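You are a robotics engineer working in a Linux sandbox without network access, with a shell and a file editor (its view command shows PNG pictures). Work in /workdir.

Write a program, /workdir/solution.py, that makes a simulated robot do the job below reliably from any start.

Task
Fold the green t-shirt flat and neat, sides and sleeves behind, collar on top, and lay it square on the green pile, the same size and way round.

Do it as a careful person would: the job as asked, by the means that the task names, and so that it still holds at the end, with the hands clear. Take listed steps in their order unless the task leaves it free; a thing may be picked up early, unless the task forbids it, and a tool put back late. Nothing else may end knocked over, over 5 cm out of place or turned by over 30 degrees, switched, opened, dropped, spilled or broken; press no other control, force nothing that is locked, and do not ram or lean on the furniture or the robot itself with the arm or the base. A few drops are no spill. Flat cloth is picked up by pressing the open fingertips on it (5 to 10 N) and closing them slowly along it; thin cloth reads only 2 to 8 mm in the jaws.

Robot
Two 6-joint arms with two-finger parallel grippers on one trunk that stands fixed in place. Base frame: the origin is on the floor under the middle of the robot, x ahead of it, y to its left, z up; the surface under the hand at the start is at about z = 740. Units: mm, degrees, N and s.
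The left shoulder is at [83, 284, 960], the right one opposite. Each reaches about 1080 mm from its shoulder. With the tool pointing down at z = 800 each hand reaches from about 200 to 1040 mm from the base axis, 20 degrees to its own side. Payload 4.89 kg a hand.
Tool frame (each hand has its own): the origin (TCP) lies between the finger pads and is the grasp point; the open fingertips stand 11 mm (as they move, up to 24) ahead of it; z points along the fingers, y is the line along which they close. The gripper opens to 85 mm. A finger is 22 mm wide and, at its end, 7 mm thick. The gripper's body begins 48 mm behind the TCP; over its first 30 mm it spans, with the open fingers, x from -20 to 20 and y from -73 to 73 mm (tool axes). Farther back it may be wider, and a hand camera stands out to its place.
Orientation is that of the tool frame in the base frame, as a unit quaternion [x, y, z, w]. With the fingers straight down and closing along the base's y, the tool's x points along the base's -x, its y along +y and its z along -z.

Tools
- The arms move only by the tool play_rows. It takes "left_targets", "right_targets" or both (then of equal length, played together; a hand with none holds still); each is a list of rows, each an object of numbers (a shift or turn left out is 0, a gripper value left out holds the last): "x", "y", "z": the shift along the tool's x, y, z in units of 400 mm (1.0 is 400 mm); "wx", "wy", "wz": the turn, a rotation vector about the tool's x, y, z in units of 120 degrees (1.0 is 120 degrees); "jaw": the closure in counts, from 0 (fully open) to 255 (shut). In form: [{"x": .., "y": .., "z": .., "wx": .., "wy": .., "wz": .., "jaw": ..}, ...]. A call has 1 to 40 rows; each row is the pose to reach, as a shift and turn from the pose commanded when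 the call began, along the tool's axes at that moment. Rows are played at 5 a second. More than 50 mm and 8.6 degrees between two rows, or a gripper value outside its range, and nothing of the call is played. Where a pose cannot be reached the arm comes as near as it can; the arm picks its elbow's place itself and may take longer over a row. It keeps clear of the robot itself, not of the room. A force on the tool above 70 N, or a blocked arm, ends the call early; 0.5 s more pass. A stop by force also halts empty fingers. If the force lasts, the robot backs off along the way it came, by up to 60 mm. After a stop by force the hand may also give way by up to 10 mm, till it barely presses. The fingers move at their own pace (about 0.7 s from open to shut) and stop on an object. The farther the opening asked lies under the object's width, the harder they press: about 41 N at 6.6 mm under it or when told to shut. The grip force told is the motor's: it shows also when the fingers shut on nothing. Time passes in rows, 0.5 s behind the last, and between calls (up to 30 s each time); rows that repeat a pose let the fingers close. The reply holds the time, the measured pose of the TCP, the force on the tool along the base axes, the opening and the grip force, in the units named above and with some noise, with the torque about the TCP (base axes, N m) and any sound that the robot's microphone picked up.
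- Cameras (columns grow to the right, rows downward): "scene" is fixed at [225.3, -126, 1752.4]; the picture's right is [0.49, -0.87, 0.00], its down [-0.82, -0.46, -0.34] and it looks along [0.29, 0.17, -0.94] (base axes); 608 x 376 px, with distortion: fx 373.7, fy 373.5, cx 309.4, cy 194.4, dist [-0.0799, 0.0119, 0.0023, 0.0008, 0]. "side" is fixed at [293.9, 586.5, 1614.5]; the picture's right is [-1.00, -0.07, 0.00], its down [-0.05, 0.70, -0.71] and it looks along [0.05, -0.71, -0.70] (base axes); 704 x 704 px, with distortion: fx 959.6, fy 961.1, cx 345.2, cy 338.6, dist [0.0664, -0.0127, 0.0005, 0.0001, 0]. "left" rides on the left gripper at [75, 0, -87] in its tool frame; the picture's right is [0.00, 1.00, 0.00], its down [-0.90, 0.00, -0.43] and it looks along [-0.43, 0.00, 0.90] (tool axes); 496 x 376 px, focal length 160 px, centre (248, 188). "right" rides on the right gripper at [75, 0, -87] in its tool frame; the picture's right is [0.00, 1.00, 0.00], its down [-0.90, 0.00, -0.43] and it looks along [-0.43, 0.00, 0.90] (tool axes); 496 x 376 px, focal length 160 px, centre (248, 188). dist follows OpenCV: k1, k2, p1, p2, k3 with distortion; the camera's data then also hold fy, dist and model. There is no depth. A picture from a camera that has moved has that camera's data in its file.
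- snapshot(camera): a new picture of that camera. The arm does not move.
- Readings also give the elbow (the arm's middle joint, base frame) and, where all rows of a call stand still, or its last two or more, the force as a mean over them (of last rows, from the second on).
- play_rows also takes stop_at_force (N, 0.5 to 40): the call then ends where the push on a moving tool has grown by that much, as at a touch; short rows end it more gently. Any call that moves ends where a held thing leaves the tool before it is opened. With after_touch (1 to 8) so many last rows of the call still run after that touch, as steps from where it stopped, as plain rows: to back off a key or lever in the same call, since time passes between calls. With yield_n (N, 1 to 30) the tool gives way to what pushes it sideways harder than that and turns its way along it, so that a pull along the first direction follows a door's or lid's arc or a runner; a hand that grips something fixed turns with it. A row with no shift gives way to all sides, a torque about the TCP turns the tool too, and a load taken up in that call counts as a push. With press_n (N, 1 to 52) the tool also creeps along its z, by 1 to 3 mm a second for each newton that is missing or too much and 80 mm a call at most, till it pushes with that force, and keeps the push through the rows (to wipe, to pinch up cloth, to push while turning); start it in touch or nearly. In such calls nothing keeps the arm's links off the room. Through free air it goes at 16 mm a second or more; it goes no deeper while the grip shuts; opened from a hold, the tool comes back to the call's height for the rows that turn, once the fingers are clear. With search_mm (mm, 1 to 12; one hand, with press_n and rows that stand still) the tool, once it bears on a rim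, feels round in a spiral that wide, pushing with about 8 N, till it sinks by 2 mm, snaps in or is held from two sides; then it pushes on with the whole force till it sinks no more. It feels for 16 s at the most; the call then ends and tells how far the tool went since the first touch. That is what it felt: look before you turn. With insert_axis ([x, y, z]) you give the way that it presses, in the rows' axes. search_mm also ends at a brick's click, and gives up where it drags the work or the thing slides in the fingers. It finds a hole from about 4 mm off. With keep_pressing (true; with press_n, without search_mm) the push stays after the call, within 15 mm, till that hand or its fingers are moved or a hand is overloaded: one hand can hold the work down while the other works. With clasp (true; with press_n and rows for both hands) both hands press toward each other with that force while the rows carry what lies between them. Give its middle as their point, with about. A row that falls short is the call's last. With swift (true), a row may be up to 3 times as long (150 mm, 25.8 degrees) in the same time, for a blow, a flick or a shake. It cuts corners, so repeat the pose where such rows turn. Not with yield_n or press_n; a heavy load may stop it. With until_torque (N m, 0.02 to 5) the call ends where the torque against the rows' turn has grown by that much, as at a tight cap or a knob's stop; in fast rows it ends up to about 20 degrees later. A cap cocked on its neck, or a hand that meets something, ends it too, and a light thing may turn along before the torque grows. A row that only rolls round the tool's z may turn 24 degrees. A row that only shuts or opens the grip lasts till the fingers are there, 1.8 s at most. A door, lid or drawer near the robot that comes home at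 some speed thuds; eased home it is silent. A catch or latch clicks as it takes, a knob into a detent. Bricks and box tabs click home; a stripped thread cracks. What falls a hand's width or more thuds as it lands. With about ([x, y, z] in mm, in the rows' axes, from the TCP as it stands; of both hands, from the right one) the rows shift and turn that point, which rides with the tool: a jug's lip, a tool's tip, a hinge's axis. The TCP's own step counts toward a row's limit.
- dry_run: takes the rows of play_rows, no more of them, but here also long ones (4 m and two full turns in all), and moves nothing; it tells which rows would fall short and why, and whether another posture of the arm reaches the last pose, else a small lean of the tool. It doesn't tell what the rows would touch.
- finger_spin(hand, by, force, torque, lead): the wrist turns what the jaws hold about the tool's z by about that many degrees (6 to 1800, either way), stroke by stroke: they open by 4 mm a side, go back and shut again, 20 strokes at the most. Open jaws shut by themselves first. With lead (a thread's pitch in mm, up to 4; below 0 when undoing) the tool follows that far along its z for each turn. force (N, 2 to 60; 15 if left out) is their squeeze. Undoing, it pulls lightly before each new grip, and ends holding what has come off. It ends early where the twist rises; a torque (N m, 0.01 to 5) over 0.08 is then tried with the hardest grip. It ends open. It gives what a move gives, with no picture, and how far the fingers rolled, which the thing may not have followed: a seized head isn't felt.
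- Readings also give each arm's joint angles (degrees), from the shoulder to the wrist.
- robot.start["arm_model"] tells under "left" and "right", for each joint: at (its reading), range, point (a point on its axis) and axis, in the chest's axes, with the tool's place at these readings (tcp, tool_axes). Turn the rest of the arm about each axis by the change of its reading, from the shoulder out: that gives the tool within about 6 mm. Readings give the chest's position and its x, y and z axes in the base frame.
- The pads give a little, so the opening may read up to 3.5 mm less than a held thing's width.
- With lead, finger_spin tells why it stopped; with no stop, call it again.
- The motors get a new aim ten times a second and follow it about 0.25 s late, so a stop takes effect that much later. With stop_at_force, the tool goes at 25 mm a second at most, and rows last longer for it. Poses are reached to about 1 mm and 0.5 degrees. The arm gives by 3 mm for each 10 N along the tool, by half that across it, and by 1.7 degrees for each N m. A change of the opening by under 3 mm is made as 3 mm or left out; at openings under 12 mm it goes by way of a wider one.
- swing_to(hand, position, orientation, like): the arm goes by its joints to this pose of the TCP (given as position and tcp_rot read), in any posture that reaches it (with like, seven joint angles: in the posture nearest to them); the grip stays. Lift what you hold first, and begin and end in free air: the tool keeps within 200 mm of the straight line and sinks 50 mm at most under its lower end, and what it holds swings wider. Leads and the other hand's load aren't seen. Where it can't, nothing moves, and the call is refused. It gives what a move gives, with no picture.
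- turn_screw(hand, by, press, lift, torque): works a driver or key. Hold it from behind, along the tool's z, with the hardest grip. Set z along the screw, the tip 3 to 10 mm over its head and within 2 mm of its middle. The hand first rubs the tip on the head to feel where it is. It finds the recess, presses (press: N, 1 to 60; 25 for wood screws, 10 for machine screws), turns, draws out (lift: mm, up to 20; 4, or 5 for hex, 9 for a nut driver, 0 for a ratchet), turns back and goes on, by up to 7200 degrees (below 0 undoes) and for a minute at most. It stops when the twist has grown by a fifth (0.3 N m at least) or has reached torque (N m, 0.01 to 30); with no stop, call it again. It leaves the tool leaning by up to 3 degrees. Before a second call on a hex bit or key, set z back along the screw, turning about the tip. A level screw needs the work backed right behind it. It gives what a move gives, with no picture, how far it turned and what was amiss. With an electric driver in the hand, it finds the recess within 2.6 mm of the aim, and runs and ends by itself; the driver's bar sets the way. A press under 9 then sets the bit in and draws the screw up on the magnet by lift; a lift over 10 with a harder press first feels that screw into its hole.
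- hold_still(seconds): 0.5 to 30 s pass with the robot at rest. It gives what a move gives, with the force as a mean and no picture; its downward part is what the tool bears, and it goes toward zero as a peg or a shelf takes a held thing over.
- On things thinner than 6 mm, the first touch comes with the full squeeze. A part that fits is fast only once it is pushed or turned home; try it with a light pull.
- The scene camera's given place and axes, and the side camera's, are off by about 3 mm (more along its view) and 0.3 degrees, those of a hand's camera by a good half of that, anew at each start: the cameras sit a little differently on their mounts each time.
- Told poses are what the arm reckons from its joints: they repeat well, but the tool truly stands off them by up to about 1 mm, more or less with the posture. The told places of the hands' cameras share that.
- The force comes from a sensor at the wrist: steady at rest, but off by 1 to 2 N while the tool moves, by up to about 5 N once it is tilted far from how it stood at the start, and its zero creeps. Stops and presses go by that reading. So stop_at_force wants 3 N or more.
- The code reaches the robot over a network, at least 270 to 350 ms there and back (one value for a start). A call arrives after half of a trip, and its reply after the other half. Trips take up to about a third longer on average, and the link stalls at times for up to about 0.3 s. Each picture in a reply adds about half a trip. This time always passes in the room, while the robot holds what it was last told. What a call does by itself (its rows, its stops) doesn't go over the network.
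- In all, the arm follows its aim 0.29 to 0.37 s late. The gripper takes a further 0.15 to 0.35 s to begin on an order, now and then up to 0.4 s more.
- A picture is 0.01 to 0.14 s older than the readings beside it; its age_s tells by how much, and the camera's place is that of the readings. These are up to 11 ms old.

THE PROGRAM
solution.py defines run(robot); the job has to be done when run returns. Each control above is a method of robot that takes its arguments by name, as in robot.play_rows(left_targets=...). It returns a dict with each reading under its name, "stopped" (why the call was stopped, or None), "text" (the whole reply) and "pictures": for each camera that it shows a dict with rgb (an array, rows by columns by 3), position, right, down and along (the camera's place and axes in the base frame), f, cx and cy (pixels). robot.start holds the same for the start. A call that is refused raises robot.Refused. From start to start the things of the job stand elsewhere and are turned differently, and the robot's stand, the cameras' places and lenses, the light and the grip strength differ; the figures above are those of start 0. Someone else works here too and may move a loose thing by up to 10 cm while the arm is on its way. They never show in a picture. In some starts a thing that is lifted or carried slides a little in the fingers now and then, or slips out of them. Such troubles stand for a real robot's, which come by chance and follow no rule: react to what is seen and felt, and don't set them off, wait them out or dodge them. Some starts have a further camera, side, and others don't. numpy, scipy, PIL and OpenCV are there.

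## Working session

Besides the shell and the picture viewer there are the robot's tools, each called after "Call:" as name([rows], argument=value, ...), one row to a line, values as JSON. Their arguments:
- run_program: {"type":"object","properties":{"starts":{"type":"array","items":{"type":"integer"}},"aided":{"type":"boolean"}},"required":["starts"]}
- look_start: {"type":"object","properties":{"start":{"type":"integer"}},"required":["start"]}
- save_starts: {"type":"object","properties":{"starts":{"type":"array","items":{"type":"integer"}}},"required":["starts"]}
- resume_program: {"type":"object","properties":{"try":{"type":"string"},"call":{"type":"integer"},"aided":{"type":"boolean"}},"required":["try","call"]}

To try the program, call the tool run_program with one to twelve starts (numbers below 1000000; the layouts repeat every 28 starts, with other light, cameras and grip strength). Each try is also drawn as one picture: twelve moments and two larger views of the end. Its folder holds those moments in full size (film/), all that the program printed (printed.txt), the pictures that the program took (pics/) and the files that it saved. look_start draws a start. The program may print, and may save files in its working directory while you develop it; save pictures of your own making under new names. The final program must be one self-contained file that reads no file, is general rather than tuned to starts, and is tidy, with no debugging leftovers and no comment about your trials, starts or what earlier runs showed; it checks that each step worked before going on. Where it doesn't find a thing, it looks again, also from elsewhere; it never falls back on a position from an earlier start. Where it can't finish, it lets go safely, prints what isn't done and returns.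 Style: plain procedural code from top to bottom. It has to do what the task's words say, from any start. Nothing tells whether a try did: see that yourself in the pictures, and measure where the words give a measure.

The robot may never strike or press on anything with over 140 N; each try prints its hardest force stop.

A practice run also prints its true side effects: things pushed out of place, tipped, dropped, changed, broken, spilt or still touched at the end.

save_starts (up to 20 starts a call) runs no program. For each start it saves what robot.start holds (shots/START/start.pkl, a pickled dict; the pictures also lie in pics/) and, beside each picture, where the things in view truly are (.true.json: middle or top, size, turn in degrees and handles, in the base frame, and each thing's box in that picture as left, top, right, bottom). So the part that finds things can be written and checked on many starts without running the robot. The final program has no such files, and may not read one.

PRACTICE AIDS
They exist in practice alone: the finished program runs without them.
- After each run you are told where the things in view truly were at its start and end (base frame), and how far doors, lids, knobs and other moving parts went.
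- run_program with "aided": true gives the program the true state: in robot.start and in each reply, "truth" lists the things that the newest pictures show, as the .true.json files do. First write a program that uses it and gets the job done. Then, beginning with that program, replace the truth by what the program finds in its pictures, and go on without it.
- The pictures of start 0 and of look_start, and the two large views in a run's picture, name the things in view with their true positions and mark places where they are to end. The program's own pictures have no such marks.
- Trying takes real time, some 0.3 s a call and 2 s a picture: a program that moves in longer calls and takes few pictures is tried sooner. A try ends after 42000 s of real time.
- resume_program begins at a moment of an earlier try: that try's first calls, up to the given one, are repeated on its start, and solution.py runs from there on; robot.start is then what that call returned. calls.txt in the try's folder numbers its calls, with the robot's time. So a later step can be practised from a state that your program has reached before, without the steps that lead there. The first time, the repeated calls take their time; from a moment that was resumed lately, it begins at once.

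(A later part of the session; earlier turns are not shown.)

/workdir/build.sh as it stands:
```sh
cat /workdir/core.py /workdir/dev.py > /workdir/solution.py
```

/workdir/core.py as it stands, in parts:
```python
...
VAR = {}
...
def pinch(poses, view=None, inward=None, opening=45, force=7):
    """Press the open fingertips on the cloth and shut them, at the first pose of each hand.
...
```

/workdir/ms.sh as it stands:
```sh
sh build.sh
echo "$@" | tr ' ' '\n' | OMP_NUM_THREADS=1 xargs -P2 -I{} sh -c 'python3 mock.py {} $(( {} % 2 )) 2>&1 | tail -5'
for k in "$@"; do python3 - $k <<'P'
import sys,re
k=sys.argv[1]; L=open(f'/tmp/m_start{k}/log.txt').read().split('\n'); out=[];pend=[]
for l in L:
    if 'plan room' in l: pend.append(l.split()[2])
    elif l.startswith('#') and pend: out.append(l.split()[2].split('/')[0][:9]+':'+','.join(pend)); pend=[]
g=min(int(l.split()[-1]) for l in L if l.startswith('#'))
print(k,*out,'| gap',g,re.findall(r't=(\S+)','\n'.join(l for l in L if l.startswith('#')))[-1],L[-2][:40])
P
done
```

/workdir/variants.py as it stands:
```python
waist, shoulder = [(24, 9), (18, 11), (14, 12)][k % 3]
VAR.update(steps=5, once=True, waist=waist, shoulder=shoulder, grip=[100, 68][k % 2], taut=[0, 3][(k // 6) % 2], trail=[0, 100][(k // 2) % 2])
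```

```bash
cd /workdir; sed -n 790,1134p core.py; cat dev.py
```

```text
def corner_grip(mask, direction, inset=14):
    """The point of a mask that lies farthest in a direction and that far inside."""
    inside = GRID[cv2.distanceTransform(mask.astype(np.uint8), cv2.DIST_L2, 5) * PIXEL >= inset + 1].astype(float)
    return inside[np.argmax(inside @ direction)]


# ---------------------------------------------------------------- spreading

def work_place():
    """Where the middle of the hem lies for folding: in reach of both arms, left of the pile. The collar points to the left."""
    near = state["table"]["near"]
    x = max(np.clip(near + 300, 555, 700), near + np.clip(790 - near, 210, 240))
    reach = np.sqrt(max(1030 ** 2 - (x + 100) ** 2, 0))
    return xy(x, max(pile_corners()[:, 1].max() + 70, -180, 420 - reach))


def hang_and_lay(view, grips, closing, lift, lays, spans, holding=(), inward=None):
    """Lift two points of the shirt, pull the cloth between them taut, and lay it down.

    lift and each of lays are lists of (middle of the hands, height, direction from the right hand to the left); the first
    of lays that the arms can follow is taken. spans has the width when lifted and the one expected. Inward is given when
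    the hands take an edge, not tips.
    """
    slant, best = 0 if inward is None else 90, None
    for lay in lays:
        ways = {}
        for hand in HANDS:
            offset = slant + 180 * round((closing[hand] - lift[0][2] - slant) / 180)
            ways[hand] = [(grips[hand], closing[hand])]
            for keys, span in zip((lift, lay), spans):
                ways[hand] += [(at(middle + SIDE[hand] * toward(line) * span / 2, z), line + offset) for middle, z, line in keys]
        poses, room = plan(ways, holding)
        if best is None or room > best[0]:
            best = room, poses, lay
        if room > 12:
            break
    _, poses, lay = best
    if not (poses and pinch({hand: poses[hand] for hand in HANDS if hand not in holding}, view, inward)
            and carry(poses, 1, 1 + len(lift), 60)):
        set_down()
        return False
    outward = at(toward(lift[-1][2]), 0)
    move({hand: [shifted(state["pose"][hand], SIDE[hand] * outward * (spans[1] - spans[0] + 90) / 2)] for hand in HANDS}, 10, stop_at_force=3)
    more = (norm(fingertips("left") - fingertips("right")) - 12 - spans[1]) / 2
    poses = {hand: [[raised(hand, shifted(pose, SIDE[hand] * more * at(toward(key[2]), 0)), 0) for pose in leg]
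                    for leg, key in zip(poses[hand][-len(lay):], lay)] for hand in HANDS}
    pause = 0 if inward is None else 2
    if not (all(map(holds, HANDS)) and (not pause or carry(poses, 0, pause, 44)) and carry(poses, pause, step=44)):
        set_down()
        return False
    let_go()
    return True


def lay_by_tips(grips, closing, holding=()):
    """Lay the shirt down from two tips, away from the robot. Returns the places of the tips, or None."""
    near = state["table"]["near"]
    y = min(work_place()[1] + 260, state["table"]["left"] - 280)
    start = max(near + 15, 370)
    end = min(start + 460, 975)
    middle = (grips["left"] + grips["right"])[:2] / 2
    line = 90 + wrap(bearing(grips["left"] - grips["right"]) - 90)
    span = min(norm(grips["left"] - grips["right"]) + 40, 470)
    lift = [(xy(start + 60, y), TABLE + 450, 90)]
    if not holding:
        lift.insert(0, ((middle + lift[0][0]) / 2, TABLE + 300, (line + 90) / 2))
    lay = [(xy(start, y), TABLE + 440, 90), (xy(start + 110, y), TABLE + 340, 90), (xy(end, y), TABLE + 22, 90)]
    laid = hang_and_lay(None, grips, closing, lift, [lay], (span, 540), holding)
    return [fingertips(hand)[:2] for hand in HANDS] if laid else None


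def draw_out(points):
    """Hang the shirt from a tip on its left, trail it over the table, and take the trailing tip with the other hand."""
    grip, inward = tip_grip(points, np.argmax(points @ toward(140 if lies_open(points) else 90)))
    inward = wrap(inward + 90) - 90
    x, y = max(state["table"]["near"] + 200, 520), max(work_place()[1], -200)
    poses, _ = plan({"left": [(at(grip, TABLE + 3), inward), (at(grip, TABLE + 300), inward), (at((x, y + 40), TABLE + 660), -90),
                              (at((x, y + 200), TABLE + 530), -90), (at((x, y + 440 + VAR['trail']), TABLE + 300), -90)]})
    travel({"right": rest_pose("right")})
    if not (pinch(poses) and carry(poses, 1, 3, 70) and carry(poses, 3)):
        set_down()
        return None
    travel({"right": viewpoint("right", at((x, y + 150 + 0.6 * VAR['trail']), TABLE), 360, -90)})
    mask = shirt_in(overhead([look("right")]))
    if mask is None:
        set_down()
        return None
    points = outline(mask)
    grip, inward = tip_grip(points, np.argmax(np.where(points[:, 1] < points[:, 1].min() + 110, points @ [0.9, -1], -np.inf)))
    return lay_by_tips({"left": fingertips("left"), "right": at(grip, TABLE + 3)}, {"left": -90, "right": inward}, ["left"])


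def lay_by_apex(points, ends):
    """The shirt lies doubled along the line between the ends: take the tip farthest from it, and the far end."""
    apex = np.argmax(abs((points - ends[0]) @ left_of(unit(ends[1] - ends[0]))))
    end = max(ends, key=lambda end: norm(end - points[apex]))
    far = np.argmax(np.where(norm(points - end) < 90, norm(points - points[apex]), 0))
    tips = dict(zip(HANDS, sorted((tip_grip(points, i) for i in (apex, far)), key=lambda tip: -tip[0][1])))
    return lay_by_tips({hand: at(tips[hand][0], TABLE + 3) for hand in HANDS}, {hand: tips[hand][1] for hand in HANDS})


def face_up(view):
    return ((view["flame"] | view["white"]) & view["shirt"]).sum() * PIXEL ** 2 > 600


def lay_by_hem(view, hem):
    """Lift the shirt by the corners of its hem and lay it across the table at the work place, face down where the arms can."""
    along = unit(hem[1] - hem[0])
    inward = left_of(along)
    corners = [corner_grip(view["shirt"] & (norm(GRID - corner) < 90), way * along - inward) + BITE * inward
               for corner, way in zip(hem, (-1, 1))]
    turn_over = face_up(view) if abs(along[0]) > 0.9 else along[1] < 0
    right, left = corners[::-1] if turn_over else corners
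    line = 90 + wrap(bearing(left - right) - 90)
    place = work_place()
    limit = min(state["table"]["left"] - 20, np.sqrt(1010 ** 2 - (place[0] - 195) ** 2) - 340)
    drag = np.clip(limit - place[1] - LENGTH, 15, 100)
    top = place + xy(0, LENGTH + drag)
    lift = [((left + right) / 2 + 60 * inward, TABLE + 200, line)]
    lays = [[((lift[0][0] + top) / 2, TABLE + LENGTH + 40, (line + skew) / 2), (top, TABLE + LENGTH + 10, skew),
             (top - xy(0, 110), TABLE + 400, skew), (top - xy(0, 310), TABLE + 250, skew / 2), (top - xy(0, 435), TABLE + 100, 0),
             (place + xy(0, 14 + drag / 3), TABLE + 25, 0), (place + xy(0, 14), TABLE + 12, 0)] for skew in (0, 12, 24, 36)]
    return hang_and_lay(view, {"left": at(left, TABLE + 2), "right": at(right, TABLE + 2)}, dict.fromkeys(HANDS, bearing(inward)),
                        lift, lays, (norm(left - right), HEM - 20), inward=inward)


def open_out(view, steps, ends):
    """Take the next step toward a spread shirt, and add its name to the steps so far.

    Ends are the two tips by which the shirt was last laid down, if it was. Returns the new ones, or None.
    """
    points = view["outline"]
    hem = find_hem(points)
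    if hem and steps[-1:] == ["hem"] and norm(hem[1] - hem[0]) < 0.88 * HEM:
        hem = None                 # a corner is tucked in, and another grip on it would keep it so
    if hem and steps[-3:] != ["hem"] * 3:
        steps.append("hem")
        lay_by_hem(view, hem)
        return None
    if ends and steps[-3:] != ["apex"] * 3:
        steps.append("apex")
        return lay_by_apex(points, ends)
    steps.append("tip")
    return draw_out(points)


def ready_to_fold(view):
    """The frame of the shirt if it lies flat and face down at the work place, else None."""
    body = measure_body(view["outline"])
    in_place = body and norm(body["origin"] - work_place()) < 75 and abs(bearing(body["ahead"]) - 90) < 15
    return body if in_place and not face_up(view) else None


# ---------------------------------------------------------------- folding

def fold(view, corners, inward, reaches, land):
    """Pinch an edge at its corners and lay it over inward, about a crease that lies that far from each corner."""
    ways = {}
    for hand, corner in corners.items():
        grip, reach = corner + BITE * inward, max(reaches[hand] - BITE, 15)
        ways[hand] = [(at(grip + inward * reach * (1 - np.cos(a)), TABLE + 2 + 0.8 * reach * np.sin(a) + land * a / np.pi), bearing(inward))
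                      for a in np.radians(np.arange(0, 181, 30))]
    poses, _ = plan(ways)
    if len(corners) == 1:
        travel({hand: rest_pose(hand) for hand in HANDS})
    if poses and pinch(poses, view, inward):
        carry(poses, step=35)
        set_down()


def crease(u):
    """How far from the middle line the sides are folded, at that distance from the hem.

    A flap rolls open a little when the shirt is carried, so the crease lies inside the pile's edge, most of all at the hem.
    """
    return state["pile"]["width"] / 2 - VAR['waist'] + (VAR['waist'] - VAR['shoulder']) * u / (0.92 * LENGTH)


def fold_side(view, body, way, hands):
    """Fold one side onto the back: the left hand takes the sleeve, the right one the corner of the hem."""
    origin, ahead, out = body["origin"], body["ahead"], way * left_of(body["ahead"])
    cloth, upper = view["shirt"] & on_table(30), (GRID - origin) @ ahead > LENGTH / 2
    corners = {"left": corner_grip(cloth & upper, out + 0.35 * ahead), "right": corner_grip(cloth & ~upper, out - ahead)}
    low, high = [origin + ahead * u + out * (crease(u) + 5 * way) for u in (0, LENGTH)]     # the upper flap draws tighter
    inward = -way * left_of(unit(high - low))
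    fold(view, {hand: corners[hand] for hand in hands}, inward, {hand: (low - corners[hand]) @ inward for hand in hands}, 14)


def fold_sides(view, body):
    """Fold both sides onto the back, and again what still lies beyond a crease. Returns the new view and frame, or None."""
    for folds_left in range(5, -1, -1):
        beyond = {way: side_profile(view["outline"], body, way) - crease(STATIONS) for way in (-1, 1)}
        print('    beyond', *beyond.values())
        if min(np.median(part[4:]) for part in beyond.values()) < -20:
            break
        unfolded = [way for way in beyond if beyond[way].max() > 20]
        if not unfolded:
            return view, body
        if folds_left:
            halves = dict(zip(("right", "left"), np.split(beyond[unfolded[0]], [4])))
            fold_side(view, body, unfolded[0], [hand for hand in HANDS if halves[hand].max() > 20])
            view = find_shirt(body["origin"] + body["ahead"] * LENGTH / 2, 350, TABLE + 8)
            body = view and fit_body(view["outline"], body["origin"], body["ahead"], body["width"])
            if not body:
                break
    return None


def fold_hem(view, body):
    """Fold the lower half onto the back of the upper one. Returns a view of the folded shirt and its rectangle, or None."""
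    for _ in range(3):
        ahead = body["ahead"]
        corners = {hand: corner_grip(view["shirt"], -SIDE[hand] * left_of(ahead) - ahead) for hand in HANDS}
        middle = body["origin"] + ahead * body["length"] / 2
        fold(view, corners, ahead, {hand: (middle - corners[hand]) @ ahead for hand in HANDS}, 28)
        view = find_shirt(middle + ahead * LENGTH / 4, 280, TABLE + 12)
        packet = view and measure_packet(view["outline"], ahead)
        if packet:
            return view, packet
        body = view and fit_body(view["outline"], body["origin"], ahead)
        if not body:
            break
    return None


# ---------------------------------------------------------------- stacking

def carry_to_pile(view, packet):
    """Lift the folded shirt by its fold and lay it on the pile, collar first, which turns it face up. Returns whether it got there."""
    pile, ahead = state["pile"], packet["ahead"]
    corners = [corner_grip(view["shirt"], way * left_of(ahead) - ahead, 16) for way in (1, -1)]
    u, v = in_frame(np.array(corners), packet["centre"], ahead)
    middle, half = packet["centre"] + ahead * (u.max() + BITE), min(abs(v).min(), VAR['grip'])
    length, top, line, goal = pile["length"], pile["top"], bearing(ahead) - 90, bearing(pile["ahead"]) + 90
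    final = pile["centre"] - pile["ahead"] * (length / 2 - 19)
    # Where the pile is hard to reach, the left hand grips nearer to the middle, and then the collar is set down sooner.
    for nearer, sooner in ((0, 0), (14, 0), (28, 0), (28, 12), (28, 24), (28, 36)):
        keys = [(middle + 60 * ahead, TABLE + 130, line), (middle + 150 * ahead, top + length + 25, line)]
        keys += [(final + pile["ahead"] * out, top + z, goal) for out, z in (
            (length - 12 - sooner, length + 25), (length - 20 - sooner, length - 15), (0.52 * length, 0.62 * length), (35, 60), (0, 20))]
        offsets = {"left": min(half, 78 - nearer), "right": -half}
        poses, room = plan({hand: [(at(middle + v * toward(line), TABLE + 4), line + 90)]
                            + [(at(c + (v + SIDE[hand] * VAR['taut']) * toward(a), z), a + 90) for c, z, a in keys] for hand, v in offsets.items()})
        if room > 3:
            break
    if not (poses and pinch(poses, view, ahead, 50, 9)):
        return False
    lifted = carry(poses, 1, 4, 45)
    if lifted:
        carry(poses, 4, step=30)
    set_down()
    return lifted


def fold_and_stack(view, body):
    """Fold the spread shirt and lay it on the pile. Returns whether it got there."""
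    strip = fold_sides(view, body)
    view, packet = strip and fold_hem(*strip) or (None, None)
    for _ in range(3):
        if not packet:
            break
        follow_pile()
        if carry_to_pile(view, packet):
            return True
        view = find_shirt(packet["centre"], 280, TABLE + 12)
        packet = view and not face_up(view) and measure_packet(view["outline"], packet["ahead"])
    return False


def inspect_pile():
    """Whether the shirt lies on the pile, and whether it lies there square, face up and the same way round."""
    pile = state["pile"]
    pictures = look_at_pile(pile["centre"])
    view = overhead(pictures[1:], pile["top"] + 12)
    parts = blobs(view["cloth"], 3, 25000)
    if not parts:
        return False, False
    part = min(parts, key=lambda part: norm(GRID[part].mean(0) - pile["centre"]))
    mark = logo(view, part)
    there = top_height(pictures, pile["flame"]) > pile["top"] + 4
    offsets, size = np.array(in_frame(outline(part), pile["centre"], pile["ahead"])), xy(pile["length"], pile["width"])
    within = (abs(offsets).max(1) < size / 2 + 25).all() and (np.ptp(offsets, axis=1) < size + [34, 28]).all()
    print('    inspect', offsets.min(1), offsets.max(1), size, there, mark and (mark[0] - pile['flame'], mark[1] @ pile['ahead']))
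    return there, bool(there and within and mark and norm(mark[0] - pile["flame"]) < 28 and mark[1] @ pile["ahead"] > 0.9)


def take_back():
    """Lift the shirt off the pile by its chest and put it down at the work place."""
    pile = state["pile"]
    chest, closing, high = pile["centre"] + 30 * pile["ahead"], bearing(pile["ahead"]), pile["top"] + 430
    poses, _ = plan({"right": [(at(chest, pile["top"] + 16), closing), (at(chest, high), closing),
                               (at(work_place() + xy(-50, 170), high), closing)]})
    travel({"left": rest_pose("left")})
    if pinch(poses):
        carry(poses)
    set_down()


# ---------------------------------------------------------------- the job

def do_job():
    """Look at the shirt and take the step that it needs, until it lies on the pile. Returns what isn't done, or None."""
    view = find_pile()
    if not view:
        return "the pile wasn't found, so the shirt is neither folded nor stacked"
    mask = shirt_in(view)
    centre = work_place() + xy(0, LENGTH / 2) if mask is None else GRID[mask].mean(0).astype(float)
    steps, ends = [], None
    for steps_left in range(VAR['steps'], -1, -1):
        view = find_shirt(centre)
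        if not view:
            return "the shirt wasn't found, so it isn't folded and stacked"
        body = ready_to_fold(view)
        print('    steps', steps, body)
        if body:
            steps, ends = [], None
            if fold_and_stack(view, body):
                there, neat = inspect_pile()
                if neat:
                    return None
                if there and steps_left < 5:
                    return "the shirt is on the pile, but not neat and square"
                if there:
                    take_back()
            if VAR.get('once'): return 'once'
        elif steps_left:
            ends = open_out(view, steps, ends)
        follow_pile()
        centre = work_place() + xy(0, LENGTH / 2)
    return "the shirt could not be spread and folded, so it isn't on the pile"


def run(robot):
    state.update(robot=robot, reading=robot.start, camera={}, balance={}, doubt=False)
    state["pose"] = {hand: measured(hand) for hand in HANDS}
    try:
        for hand in HANDS:
            look(hand, robot.start["pictures"].get(hand))
        undone = do_job()
    except robot.Refused as refusal:
        undone = f"the shirt isn't folded and stacked, as the robot refused a move ({refusal})"
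        set_down()
    travel({hand: rest_pose(hand) for hand in HANDS})
    print(f"Not done: {undone}." if undone else "The shirt lies folded on the pile.")

# ================================================================ dev hooks
import os as _os, sys as _sys, time as _time, pickle as _pickle, traceback as _tb
_run, _overhead, _plan = run, overhead, plan
_D = dict(n=0, v=0, t0=0, truth=None)
def _shirt():
    for t in _D['truth'] or []:
        if t['name'] == 'green t-shirt': return t
def _where():
    return '/'.join(f.name for f in _tb.extract_stack()[:-2] if f.name in globals() and f.name not in ('run', 'play', 'move', 'do_job', 'open_out', 'fold_and_stack') and not f.name.startswith('_'))
class _Log:
    def __init__(s, robot): s.robot = robot; s.start = robot.start; s.Refused = robot.Refused
    def __getattr__(s, name):
        def call(**kw):
            r = getattr(s.robot, name)(**kw); _D['n'] += 1
            if r.get('truth'): _D['truth'] = r['truth']
            if 'time' in r:
                P = [arm(h, np.array(r[h + '_position']), Rotation.from_quat(r[h + '_tcp_rot'])) for h in HANDS]
                print(f"#{_D['n']} [{_time.time() - _D['t0']:.0f}s] {_where()} t={r['time']}", *[f"{h[0]} {r[h + '_position']} F{r[h + '_ft_force']} o{r[h + '_opening']}" for h in HANDS], 'gap %.0f' % gap(P[0][0], P[1][0])[0], flush=True)
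                extra = [l for l in r['text'].split('\n') if l and not l.startswith(('left_', 'right_', 'time', 'chest', 'left joints', 'right joints'))]
                if extra: print('    !', extra, [r[h + '_tcp_rot'] for h in HANDS])
            return r
        return call
def overhead(pictures, z=TABLE + 4):
    view = _overhead(pictures, z); w = _where()
    if 'still_there' in w: return view
    _D['v'] += 1; name = 'v%02d' % _D['v']; t = _shirt()
    print('    view', name, 'after call', _D['n'], w, *(['truth', t['own_corners'], 'neck', t['neck'], 'open', t['lies_open'], 'top', t['top_z']] if t else []))
    _pickle.dump(([{k: v for k, v in p.items() if k != 'whole'} for p in pictures], z, _D['truth'], {k: state.get(k) for k in ('table', 'pile', 'balance')}, w), open(name + '.pkl', 'wb'))
    return view
def plan(ways, holding=()):
    poses, room = _plan(ways, holding)
    print('    plan room %.0f' % max(room, -999), *['\n      %s %s' % (h, [(int(arm(h, *q[-1])[1][0]), int(np.degrees(np.arccos(np.clip(-q[-1][1].apply(UP)[2], -1, 1)))), int(roll_of(h, q[-1]))) for q in w]) for h, w in (poses or {}).items()])
    return poses, room
_carry = carry
def carry(poses, start=1, end=None, step=48):
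    r = _carry(poses, start, end, step)
    if end == 4:
        state['robot'].snapshot(camera='scene'); t = _shirt(); print('    hang', t and (t['own_corners'], t['corners'], t['neck']))
    return r
def run(robot):
    _sys.stdout = open('log.txt', 'w', buffering=1); _D['t0'] = _time.time(); _D['truth'] = robot.start.get('truth')
    np.set_printoptions(precision=2, suppress=True, legacy='1.25')
    k = int(_os.getcwd().split('start')[-1].split('_')[0]); exec(open('/workdir/variants.py').read(), dict(VAR=VAR, k=k)); print('VAR', VAR)
    print([t for t in _D['truth'] or [] if t['name'].startswith('folded')][:1])
    _run(_Log(robot))
```

```bash
cd /workdir; cat ed.py; python3 - <<'P'
s=open('core.py').read()
old=s[s.index("    # Where the pile is hard to reach, the left hand grips nearer"):s.index("        keys = [(middle + 60 * ahead")]
s=s.replace(old,"    offsets = {\"left\": min(half, 78), \"right\": -half}\n    for sooner in range(0, 61, 15):    # where the pile is hard to reach, the collar is set down short of its place\n")
s=s.replace("        offsets = {\"left\": min(half, 78 - nearer), \"right\": -half}\n","")
s=s.replace("        if room > 3:\n            break\n    if not (poses and pinch(poses, view, ahead, 50, 9))","        if room > -8:\n            break\n    if not (poses and pinch(poses, view, ahead, 50, 9))")
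open('core.py','w').write(s)
P
sed -n '/^def carry_to_pile/,/^def fold_and_stack/p' core.py
python3 - <<'P'
for k in [36,39,41,42,43,44,45,47,48,51,59,62]:
    print(k,k%28,[(24,9),(18,11),(14,12)][k%3],[100,68][k%2],[0,3][(k//6)%2],[0,100][(k//2)%2])
P
sh ms.sh 3 6 8 11 13 14 15 16 17 19 20 23
```

```text
class Ed:
    def __init__(me,f='core.py'): me.f=f; me.s=open(f).read()
    def rep(me,a,b):
        assert me.s.count(a)==1,(me.s.count(a),a); me.s=me.s.replace(a,b)
    def cut(me,a,b,new):
        i=me.s.index(a); j=me.s.index(b,i) if b else len(me.s); me.s=me.s[:i]+new+me.s[j:]
    def save(me): open(me.f,'w').write(me.s)
def carry_to_pile(view, packet):
    """Lift the folded shirt by its fold and lay it on the pile, collar first, which turns it face up. Returns whether it got there."""
    pile, ahead = state["pile"], packet["ahead"]
    corners = [corner_grip(view["shirt"], way * left_of(ahead) - ahead, 16) for way in (1, -1)]
    u, v = in_frame(np.array(corners), packet["centre"], ahead)
    middle, half = packet["centre"] + ahead * (u.max() + BITE), min(abs(v).min(), VAR['grip'])
    length, top, line, goal = pile["length"], pile["top"], bearing(ahead) - 90, bearing(pile["ahead"]) + 90
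    final = pile["centre"] - pile["ahead"] * (length / 2 - 19)
    offsets = {"left": min(half, 78), "right": -half}
    for sooner in range(0, 61, 15):    # where the pile is hard to reach, the collar is set down short of its place
        keys = [(middle + 60 * ahead, TABLE + 130, line), (middle + 150 * ahead, top + length + 25, line)]
        keys += [(final + pile["ahead"] * out, top + z, goal) for out, z in (
            (length - 12 - sooner, length + 25), (length - 20 - sooner, length - 15), (0.52 * length, 0.62 * length), (35, 60), (0, 20))]
        poses, room = plan({hand: [(at(middle + v * toward(line), TABLE + 4), line + 90)]
                            + [(at(c + (v + SIDE[hand] * VAR['taut']) * toward(a), z), a + 90) for c, z, a in keys] for hand, v in offsets.items()})
        if room > -8:
            break
    if not (poses and pinch(poses, view, ahead, 50, 9)):
        return False
    lifted = carry(poses, 1, 4, 45)
    if lifted:
        carry(poses, 4, step=30)
    set_down()
    return lifted


def fold_and_stack(view, body):
36 8 (24, 9) 100 0 0
39 11 (24, 9) 68 0 100
41 13 (14, 12) 68 0 0
42 14 (24, 9) 100 3 100
43 15 (18, 11) 68 3 100
44 16 (14, 12) 100 3 0
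45 17 (24, 9) 68 3 0
47 19 (14, 12) 68 3 100
48 20 (24, 9) 100 0 0
51 23 (24, 9) 68 0 100
59 3 (14, 12) 68 3 100
62 6 (14, 12) 100 0 100
3 draw_out:28 draw_out:36 lay_by_he:18 lay_by_he:20 fold_side:60 fold_side:60 fold_hem:22 carry_to_:-3 | gap 1 203.2 Not done: once.
6 draw_out:20 draw_out:17 lay_by_he:13 fold_side:18 fold_side:60 fold_hem:18 carry_to_:-42,-28,-15,-1 | gap 13 167.8 Not done: once.
8 draw_out:24 draw_out:20 lay_by_he:20 fold_side:26 fold_side:21 fold_hem:27 carry_to_:18 | gap 8 166.4 Not done: once.
11 draw_out:25 draw_out:22 lay_by_he:5,-17,6,18 lay_by_he:5,-17,6,19 fold_side:36 fold_side:60 fold_hem:24 carry_to_:18 | gap 32 197.0 Not done: once.
13 draw_out:35 draw_out:20 lay_by_he:15 lay_by_he:15 fold_side:18 fold_side:60 fold_hem:24 carry_to_:2 | gap 15 202.0 Not done: once.
14 draw_out:23 draw_out:40 lay_by_he:-37,-8,17 fold_side:60 fold_side:60 fold_hem:23 carry_to_:21 | gap 29 165.6 Not done: once.
15 draw_out:40 draw_out:43 lay_by_he:-999,-24,3,17 lay_by_he:-999,-24,3,17 fold_side:60 fold_side:21 fold_hem:26 carry_to_:24 | gap 24 198.2 Not done: once.
16 draw_out:23 draw_out:32 lay_by_he:21 fold_side:60 fold_side:26 fold_hem:27 carry_to_:23 | gap 25 166.6 Not done: once.
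17 draw_out:20 draw_out:22 lay_by_he:19 lay_by_he:16 fold_side:28 fold_side:45 fold_hem:24 carry_to_:18 | gap 14 204.4 Not done: once.
19 draw_out:27 draw_out:33 lay_by_he:18 lay_by_he:19 fold_side:60 fold_side:37 fold_hem:22 carry_to_:22 | gap 9 204.4 Not done: once.
20 draw_out:18 draw_out:30 lay_by_he:19 fold_side:20 fold_side:60 fold_hem:19 carry_to_:18 | gap 18 167.4 Not done: once.
23 draw_out:27 draw_out:36 lay_by_he:18 lay_by_he:18 fold_side:60 fold_side:60 fold_hem:26 carry_to_:1 | gap 6 206.8 Not done: once.
```

```bash
cd /workdir; cat > variants.py <<'P'
L = [36, 39, 41, 42, 43, 44, 45, 47, 48, 51, 59, 62]
i = L.index(k) if k in L else k
waist, shoulder = [(24, 9), (18, 11), (14, 12)][i % 3]
VAR.update(steps=5, once=True, waist=waist, shoulder=shoulder, grip=[100, 68][i % 2], taut=[0, 3][(i // 6) % 2], trail=[0, 100][(i // 2) % 2])
P
cp core.py core_012.py; sh ms.sh 4 5; sh build.sh
```

```text
4 draw_out:19 draw_out:36 lay_by_he:18 fold_side:60 fold_side:60 fold_hem:22 carry_to_:18 | gap 13 167.8 Not done: once.
5 draw_out:35 draw_out:20 lay_by_he:15 lay_by_he:15 fold_side:18 fold_side:60 fold_hem:24 carry_to_:18 | gap 15 201.6 Not done: once.
```

Call:
run_program(starts=[36,39,41,42,43,44,45,47,48,51,59,62], aided=true)

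```text
start 36: the program ran to its end; ended at 253 s after 105 calls; force stops 0; side effects: none; picture: runs/012_start36/film.png
truly, at the start (base frame, mm): green t-shirt middle [461.0, 93.0, 766.0], its own corners (two of the hem, then the upper outer ends) [[406.0, 72.0, 746.0], [434.0, 118.0, 742.0], [470.0, 59.0, 741.0], [465.0, 239.0, 747.0]], the middle of its top edge [503.0, 130.0, 742.0], 21% lying open; folded green t-shirt middle [483.0, -262.0, 771.0], turned -113.0 degrees; folded green t-shirt middle [478.0, -265.0, 750.0], turned -115.0 degrees
truly, at the end (base frame, mm): green t-shirt middle [467.0, -265.0, 794.0], its own corners (two of the hem, then the upper outer ends) [[571.0, -256.0, 793.0], [523.0, -393.0, 780.0], [516.0, -294.0, 787.0], [520.0, -242.0, 796.0]], the middle of its top edge [582.0, -333.0, 783.0], 30% lying open; folded green t-shirt middle [483.0, -262.0, 771.0], turned -113.0 degrees; folded green t-shirt middle [478.0, -265.0, 750.0], turned -115.0 degrees

start 39: the program ran to its end; ended at 231 s after 95 calls; force stops 0; side effects: none; picture: runs/012_start39/film.png
truly, at the start (base frame, mm): green t-shirt middle [597.0, 30.0, 766.0], its own corners (two of the hem, then the upper outer ends) [[539.0, 18.0, 746.0], [573.0, 59.0, 742.0], [601.0, -5.0, 741.0], [623.0, 174.0, 747.0]], the middle of its top edge [644.0, 60.0, 742.0], 20% lying open; folded green t-shirt middle [648.0, -232.0, 771.0], turned -105.0 degrees; folded green t-shirt middle [643.0, -241.0, 750.0], turned -108.0 degrees
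truly, at the end (base frame, mm): green t-shirt middle [614.0, -232.0, 798.0], its own corners (two of the hem, then the upper outer ends) [[735.0, -216.0, 783.0], [673.0, -322.0, 794.0], [575.0, -268.0, 795.0], [704.0, -255.0, 797.0]], the middle of its top edge [727.0, -300.0, 783.0], 27% lying open; folded green t-shirt middle [648.0, -232.0, 771.0], turned -105.0 degrees; folded green t-shirt middle [643.0, -241.0, 750.0], turned -108.0 degrees

start 41: the program ran to its end; ended at 272 s after 109 calls; force stops 0; side effects: none; picture: runs/012_start41/film.png
truly, at the start (base frame, mm): green t-shirt middle [720.0, 30.0, 766.0], its own corners (two of the hem, then the upper outer ends) [[661.0, 21.0, 746.0], [698.0, 60.0, 742.0], [721.0, -5.0, 741.0], [755.0, 172.0, 747.0]], the middle of its top edge [768.0, 57.0, 742.0], 20% lying open; folded green t-shirt middle [777.0, -309.0, 771.0], turned -107.0 degrees; folded green t-shirt middle [773.0, -316.0, 750.0], turned -110.0 degrees
truly, at the end (base frame, mm): green t-shirt middle [768.0, -317.0, 795.0], its own corners (two of the hem, then the upper outer ends) [[881.0, -284.0, 794.0], [818.0, -441.0, 766.0], [782.0, -402.0, 805.0], [819.0, -353.0, 803.0]], the middle of its top edge [878.0, -354.0, 783.0], 28% lying open

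start 42: the program ran to its end; ended at 290 s after 111 calls; force stops 0; side effects: none; picture: runs/012_start42/film.png
truly, at the start (base frame, mm): green t-shirt middle [590.0, 167.0, 766.0], its own corners (two of the hem, then the upper outer ends) [[548.0, 126.0, 746.0], [555.0, 179.0, 742.0], [612.0, 140.0, 741.0], [536.0, 303.0, 747.0]], the middle of its top edge [614.0, 217.0, 742.0], 20% lying open; folded green t-shirt middle [641.0, -230.0, 771.0], turned -72.0 degrees; folded green t-shirt middle [643.0, -232.0, 750.0], turned -74.0 degrees
truly, at the end (base frame, mm): green t-shirt middle [619.0, -237.0, 796.0], its own corners (two of the hem, then the upper outer ends) [[723.0, -196.0, 787.0], [746.0, -253.0, 787.0], [639.0, -217.0, 793.0], [682.0, -224.0, 791.0]], the middle of its top edge [736.0, -221.0, 789.0], 25% lying open; folded green t-shirt middle [641.0, -230.0, 771.0], turned -72.0 degrees; folded green t-shirt middle [643.0, -232.0, 750.0], turned -74.0 degrees

start 43: the program ran to its end; ended at 287 s after 111 calls; force stops 0; side effects: none; picture: runs/012_start43/film.png
truly, at the start (base frame, mm): green t-shirt middle [472.0, 232.0, 766.0], its own corners (two of the hem, then the upper outer ends) [[414.0, 217.0, 746.0], [446.0, 260.0, 742.0], [477.0, 198.0, 741.0], [490.0, 377.0, 747.0]], the middle of its top edge [517.0, 265.0, 742.0], 20% lying open; folded green t-shirt middle [500.0, -120.0, 771.0], turned -75.0 degrees; folded green t-shirt middle [503.0, -122.0, 750.0], turned -77.0 degrees
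truly, at the end (base frame, mm): green t-shirt middle [488.0, -126.0, 798.0], its own corners (two of the hem, then the upper outer ends) [[563.0, -50.0, 785.0], [603.0, -152.0, 790.0], [465.0, -187.0, 791.0], [569.0, -105.0, 808.0]], the middle of its top edge [601.0, -99.0, 783.0], 25% lying open

start 44: the program ran to its end; ended at 229 s after 95 calls; force stops 0; side effects: none; picture: runs/012_start44/film.png
truly, at the start (base frame, mm): green t-shirt middle [406.0, -13.0, 766.0], its own corners (two of the hem, then the upper outer ends) [[354.0, -43.0, 746.0], [374.0, 7.0, 742.0], [420.0, -45.0, 741.0], [385.0, 131.0, 747.0]], the middle of its top edge [440.0, 30.0, 742.0], 21% lying open; folded green t-shirt middle [565.0, -277.0, 771.0], turned -59.0 degrees; folded green t-shirt middle [568.0, -285.0, 750.0], turned -61.0 degrees
truly, at the end (base frame, mm): green t-shirt middle [556.0, -284.0, 797.0], its own corners (two of the hem, then the upper outer ends) [[592.0, -164.0, 801.0], [676.0, -293.0, 792.0], [584.0, -259.0, 786.0], [593.0, -253.0, 802.0]], the middle of its top edge [676.0, -247.0, 783.0], 29% lying open; folded green t-shirt middle [565.0, -277.0, 771.0], turned -59.0 degrees; folded green t-shirt middle [568.0, -285.0, 750.0], turned -61.0 degrees

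start 45: the program ran to its end; ended at 260 s after 104 calls; force stops 0; side effects: none; picture: runs/012_start45/film.png
truly, at the start (base frame, mm): green t-shirt middle [443.0, -71.0, 766.0], its own corners (two of the hem, then the upper outer ends) [[384.0, -78.0, 746.0], [422.0, -40.0, 742.0], [444.0, -106.0, 741.0], [482.0, 70.0, 747.0]], the middle of its top edge [492.0, -45.0, 742.0], 20% lying open; folded green t-shirt middle [416.0, -391.0, 771.0], turned -68.0 degrees; folded green t-shirt middle [418.0, -396.0, 750.0], turned -70.0 degrees
truly, at the end (base frame, mm): green t-shirt middle [553.0, 63.0, 748.0], its own corners (two of the hem, then the upper outer ends) [[683.0, -177.0, 744.0], [446.0, -187.0, 742.0], [450.0, 125.0, 741.0], [654.0, 223.0, 762.0]], the middle of its top edge [524.0, 274.0, 750.0], 76% lying open; folded green t-shirt middle [416.0, -391.0, 771.0], turned -68.0 degrees; folded green t-shirt middle [418.0, -396.0, 750.0], turned -70.0 degrees

start 47: the program ran to its end; ended at 236 s after 95 calls; force stops 0; side effects: none; picture: runs/012_start47/film.png
truly, at the start (base frame, mm): green t-shirt middle [517.0, 11.0, 766.0], its own corners (two of the hem, then the upper outer ends) [[459.0, -5.0, 746.0], [491.0, 39.0, 742.0], [522.0, -23.0, 741.0], [533.0, 157.0, 747.0]], the middle of its top edge [561.0, 45.0, 742.0], 20% lying open; folded green t-shirt middle [433.0, -369.0, 771.0], turned -72.0 degrees; folded green t-shirt middle [436.0, -370.0, 750.0], turned -74.0 degrees
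truly, at the end (base frame, mm): green t-shirt middle [424.0, -382.0, 796.0], its own corners (two of the hem, then the upper outer ends) [[490.0, -272.0, 783.0], [538.0, -447.0, 790.0], [476.0, -368.0, 786.0], [497.0, -382.0, 793.0]], the middle of its top edge [542.0, -347.0, 783.0], 29% lying open; folded green t-shirt middle [433.0, -369.0, 771.0], turned -72.0 degrees; folded green t-shirt middle [436.0, -370.0, 750.0], turned -74.0 degrees

start 48: the program ran to its end; ended at 238 s after 95 calls; force stops 0; side effects: none; picture: runs/012_start48/film.png
truly, at the start (base frame, mm): green t-shirt middle [667.0, 26.0, 766.0], its own corners (two of the hem, then the upper outer ends) [[615.0, -3.0, 746.0], [635.0, 47.0, 742.0], [680.0, -6.0, 741.0], [648.0, 171.0, 747.0]], the middle of its top edge [702.0, 69.0, 742.0], 20% lying open; folded green t-shirt middle [644.0, -474.0, 771.0], turned -65.0 degrees; folded green t-shirt middle [646.0, -481.0, 750.0], turned -67.0 degrees
truly, at the end (base frame, mm): green t-shirt middle [629.0, -486.0, 796.0], its own corners (two of the hem, then the upper outer ends) [[704.0, -399.0, 785.0], [766.0, -534.0, 788.0], [689.0, -468.0, 791.0], [696.0, -509.0, 815.0]], the middle of its top edge [734.0, -436.0, 783.0], 27% lying open; folded green t-shirt middle [644.0, -474.0, 771.0], turned -65.0 degrees; folded green t-shirt middle [646.0, -481.0, 750.0], turned -67.0 degrees

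start 51: the program ran to its end; ended at 233 s after 95 calls; force stops 0; side effects: none; picture: runs/012_start51/film.png
truly, at the start (base frame, mm): green t-shirt middle [535.0, -173.0, 766.0], its own corners (two of the hem, then the upper outer ends) [[480.0, -197.0, 746.0], [506.0, -150.0, 742.0], [545.0, -206.0, 741.0], [531.0, -27.0, 747.0]], the middle of its top edge [574.0, -134.0, 742.0], 21% lying open; folded green t-shirt middle [582.0, -603.0, 771.0], turned -71.0 degrees; folded green t-shirt middle [585.0, -606.0, 750.0], turned -73.0 degrees
truly, at the end (base frame, mm): green t-shirt middle [575.0, -618.0, 793.0], its own corners (two of the hem, then the upper outer ends) [[649.0, -506.0, 783.0], [688.0, -689.0, 767.0], [633.0, -622.0, 791.0], [649.0, -610.0, 789.0]], the middle of its top edge [694.0, -575.0, 783.0], 31% lying open; folded green t-shirt middle [582.0, -603.0, 771.0], turned -71.0 degrees; folded green t-shirt middle [585.0, -606.0, 750.0], turned -73.0 degrees

start 59: the program ran to its end; ended at 239 s after 95 calls; force stops 0; side effects: none; picture: runs/012_start59/film.png
truly, at the start (base frame, mm): green t-shirt middle [592.0, -86.0, 766.0], its own corners (two of the hem, then the upper outer ends) [[537.0, -110.0, 746.0], [563.0, -63.0, 742.0], [602.0, -119.0, 741.0], [589.0, 60.0, 747.0]], the middle of its top edge [631.0, -47.0, 742.0], 20% lying open; folded green t-shirt middle [620.0, -555.0, 771.0], turned -79.0 degrees; folded green t-shirt middle [623.0, -557.0, 750.0], turned -81.0 degrees
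truly, at the end (base frame, mm): green t-shirt middle [614.0, -564.0, 795.0], its own corners (two of the hem, then the upper outer ends) [[719.0, -465.0, 793.0], [731.0, -649.0, 778.0], [641.0, -543.0, 794.0], [663.0, -583.0, 794.0]], the middle of its top edge [726.0, -535.0, 790.0], 28% lying open; folded green t-shirt middle [620.0, -555.0, 771.0], turned -79.0 degrees; folded green t-shirt middle [623.0, -557.0, 750.0], turned -81.0 degrees

start 62: the program ran to its end; ended at 272 s after 109 calls; force stops 0; side effects: none; picture: runs/012_start62/film.png
truly, at the start (base frame, mm): green t-shirt middle [801.0, 141.0, 766.0], its own corners (two of the hem, then the upper outer ends) [[756.0, 101.0, 746.0], [766.0, 154.0, 742.0], [821.0, 112.0, 741.0], [753.0, 279.0, 747.0]], the middle of its top edge [827.0, 190.0, 742.0], 20% lying open; folded green t-shirt middle [906.0, -247.0, 771.0], turned -95.0 degrees; folded green t-shirt middle [903.0, -259.0, 750.0], turned -97.0 degrees
truly, at the end (base frame, mm): green t-shirt middle [810.0, 273.0, 754.0], its own corners (two of the hem, then the upper outer ends) [[833.0, 379.0, 744.0], [808.0, 404.0, 743.0], [783.0, 238.0, 765.0], [786.0, 318.0, 761.0]], the middle of its top edge [818.0, 391.0, 742.0], 27% lying open
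```

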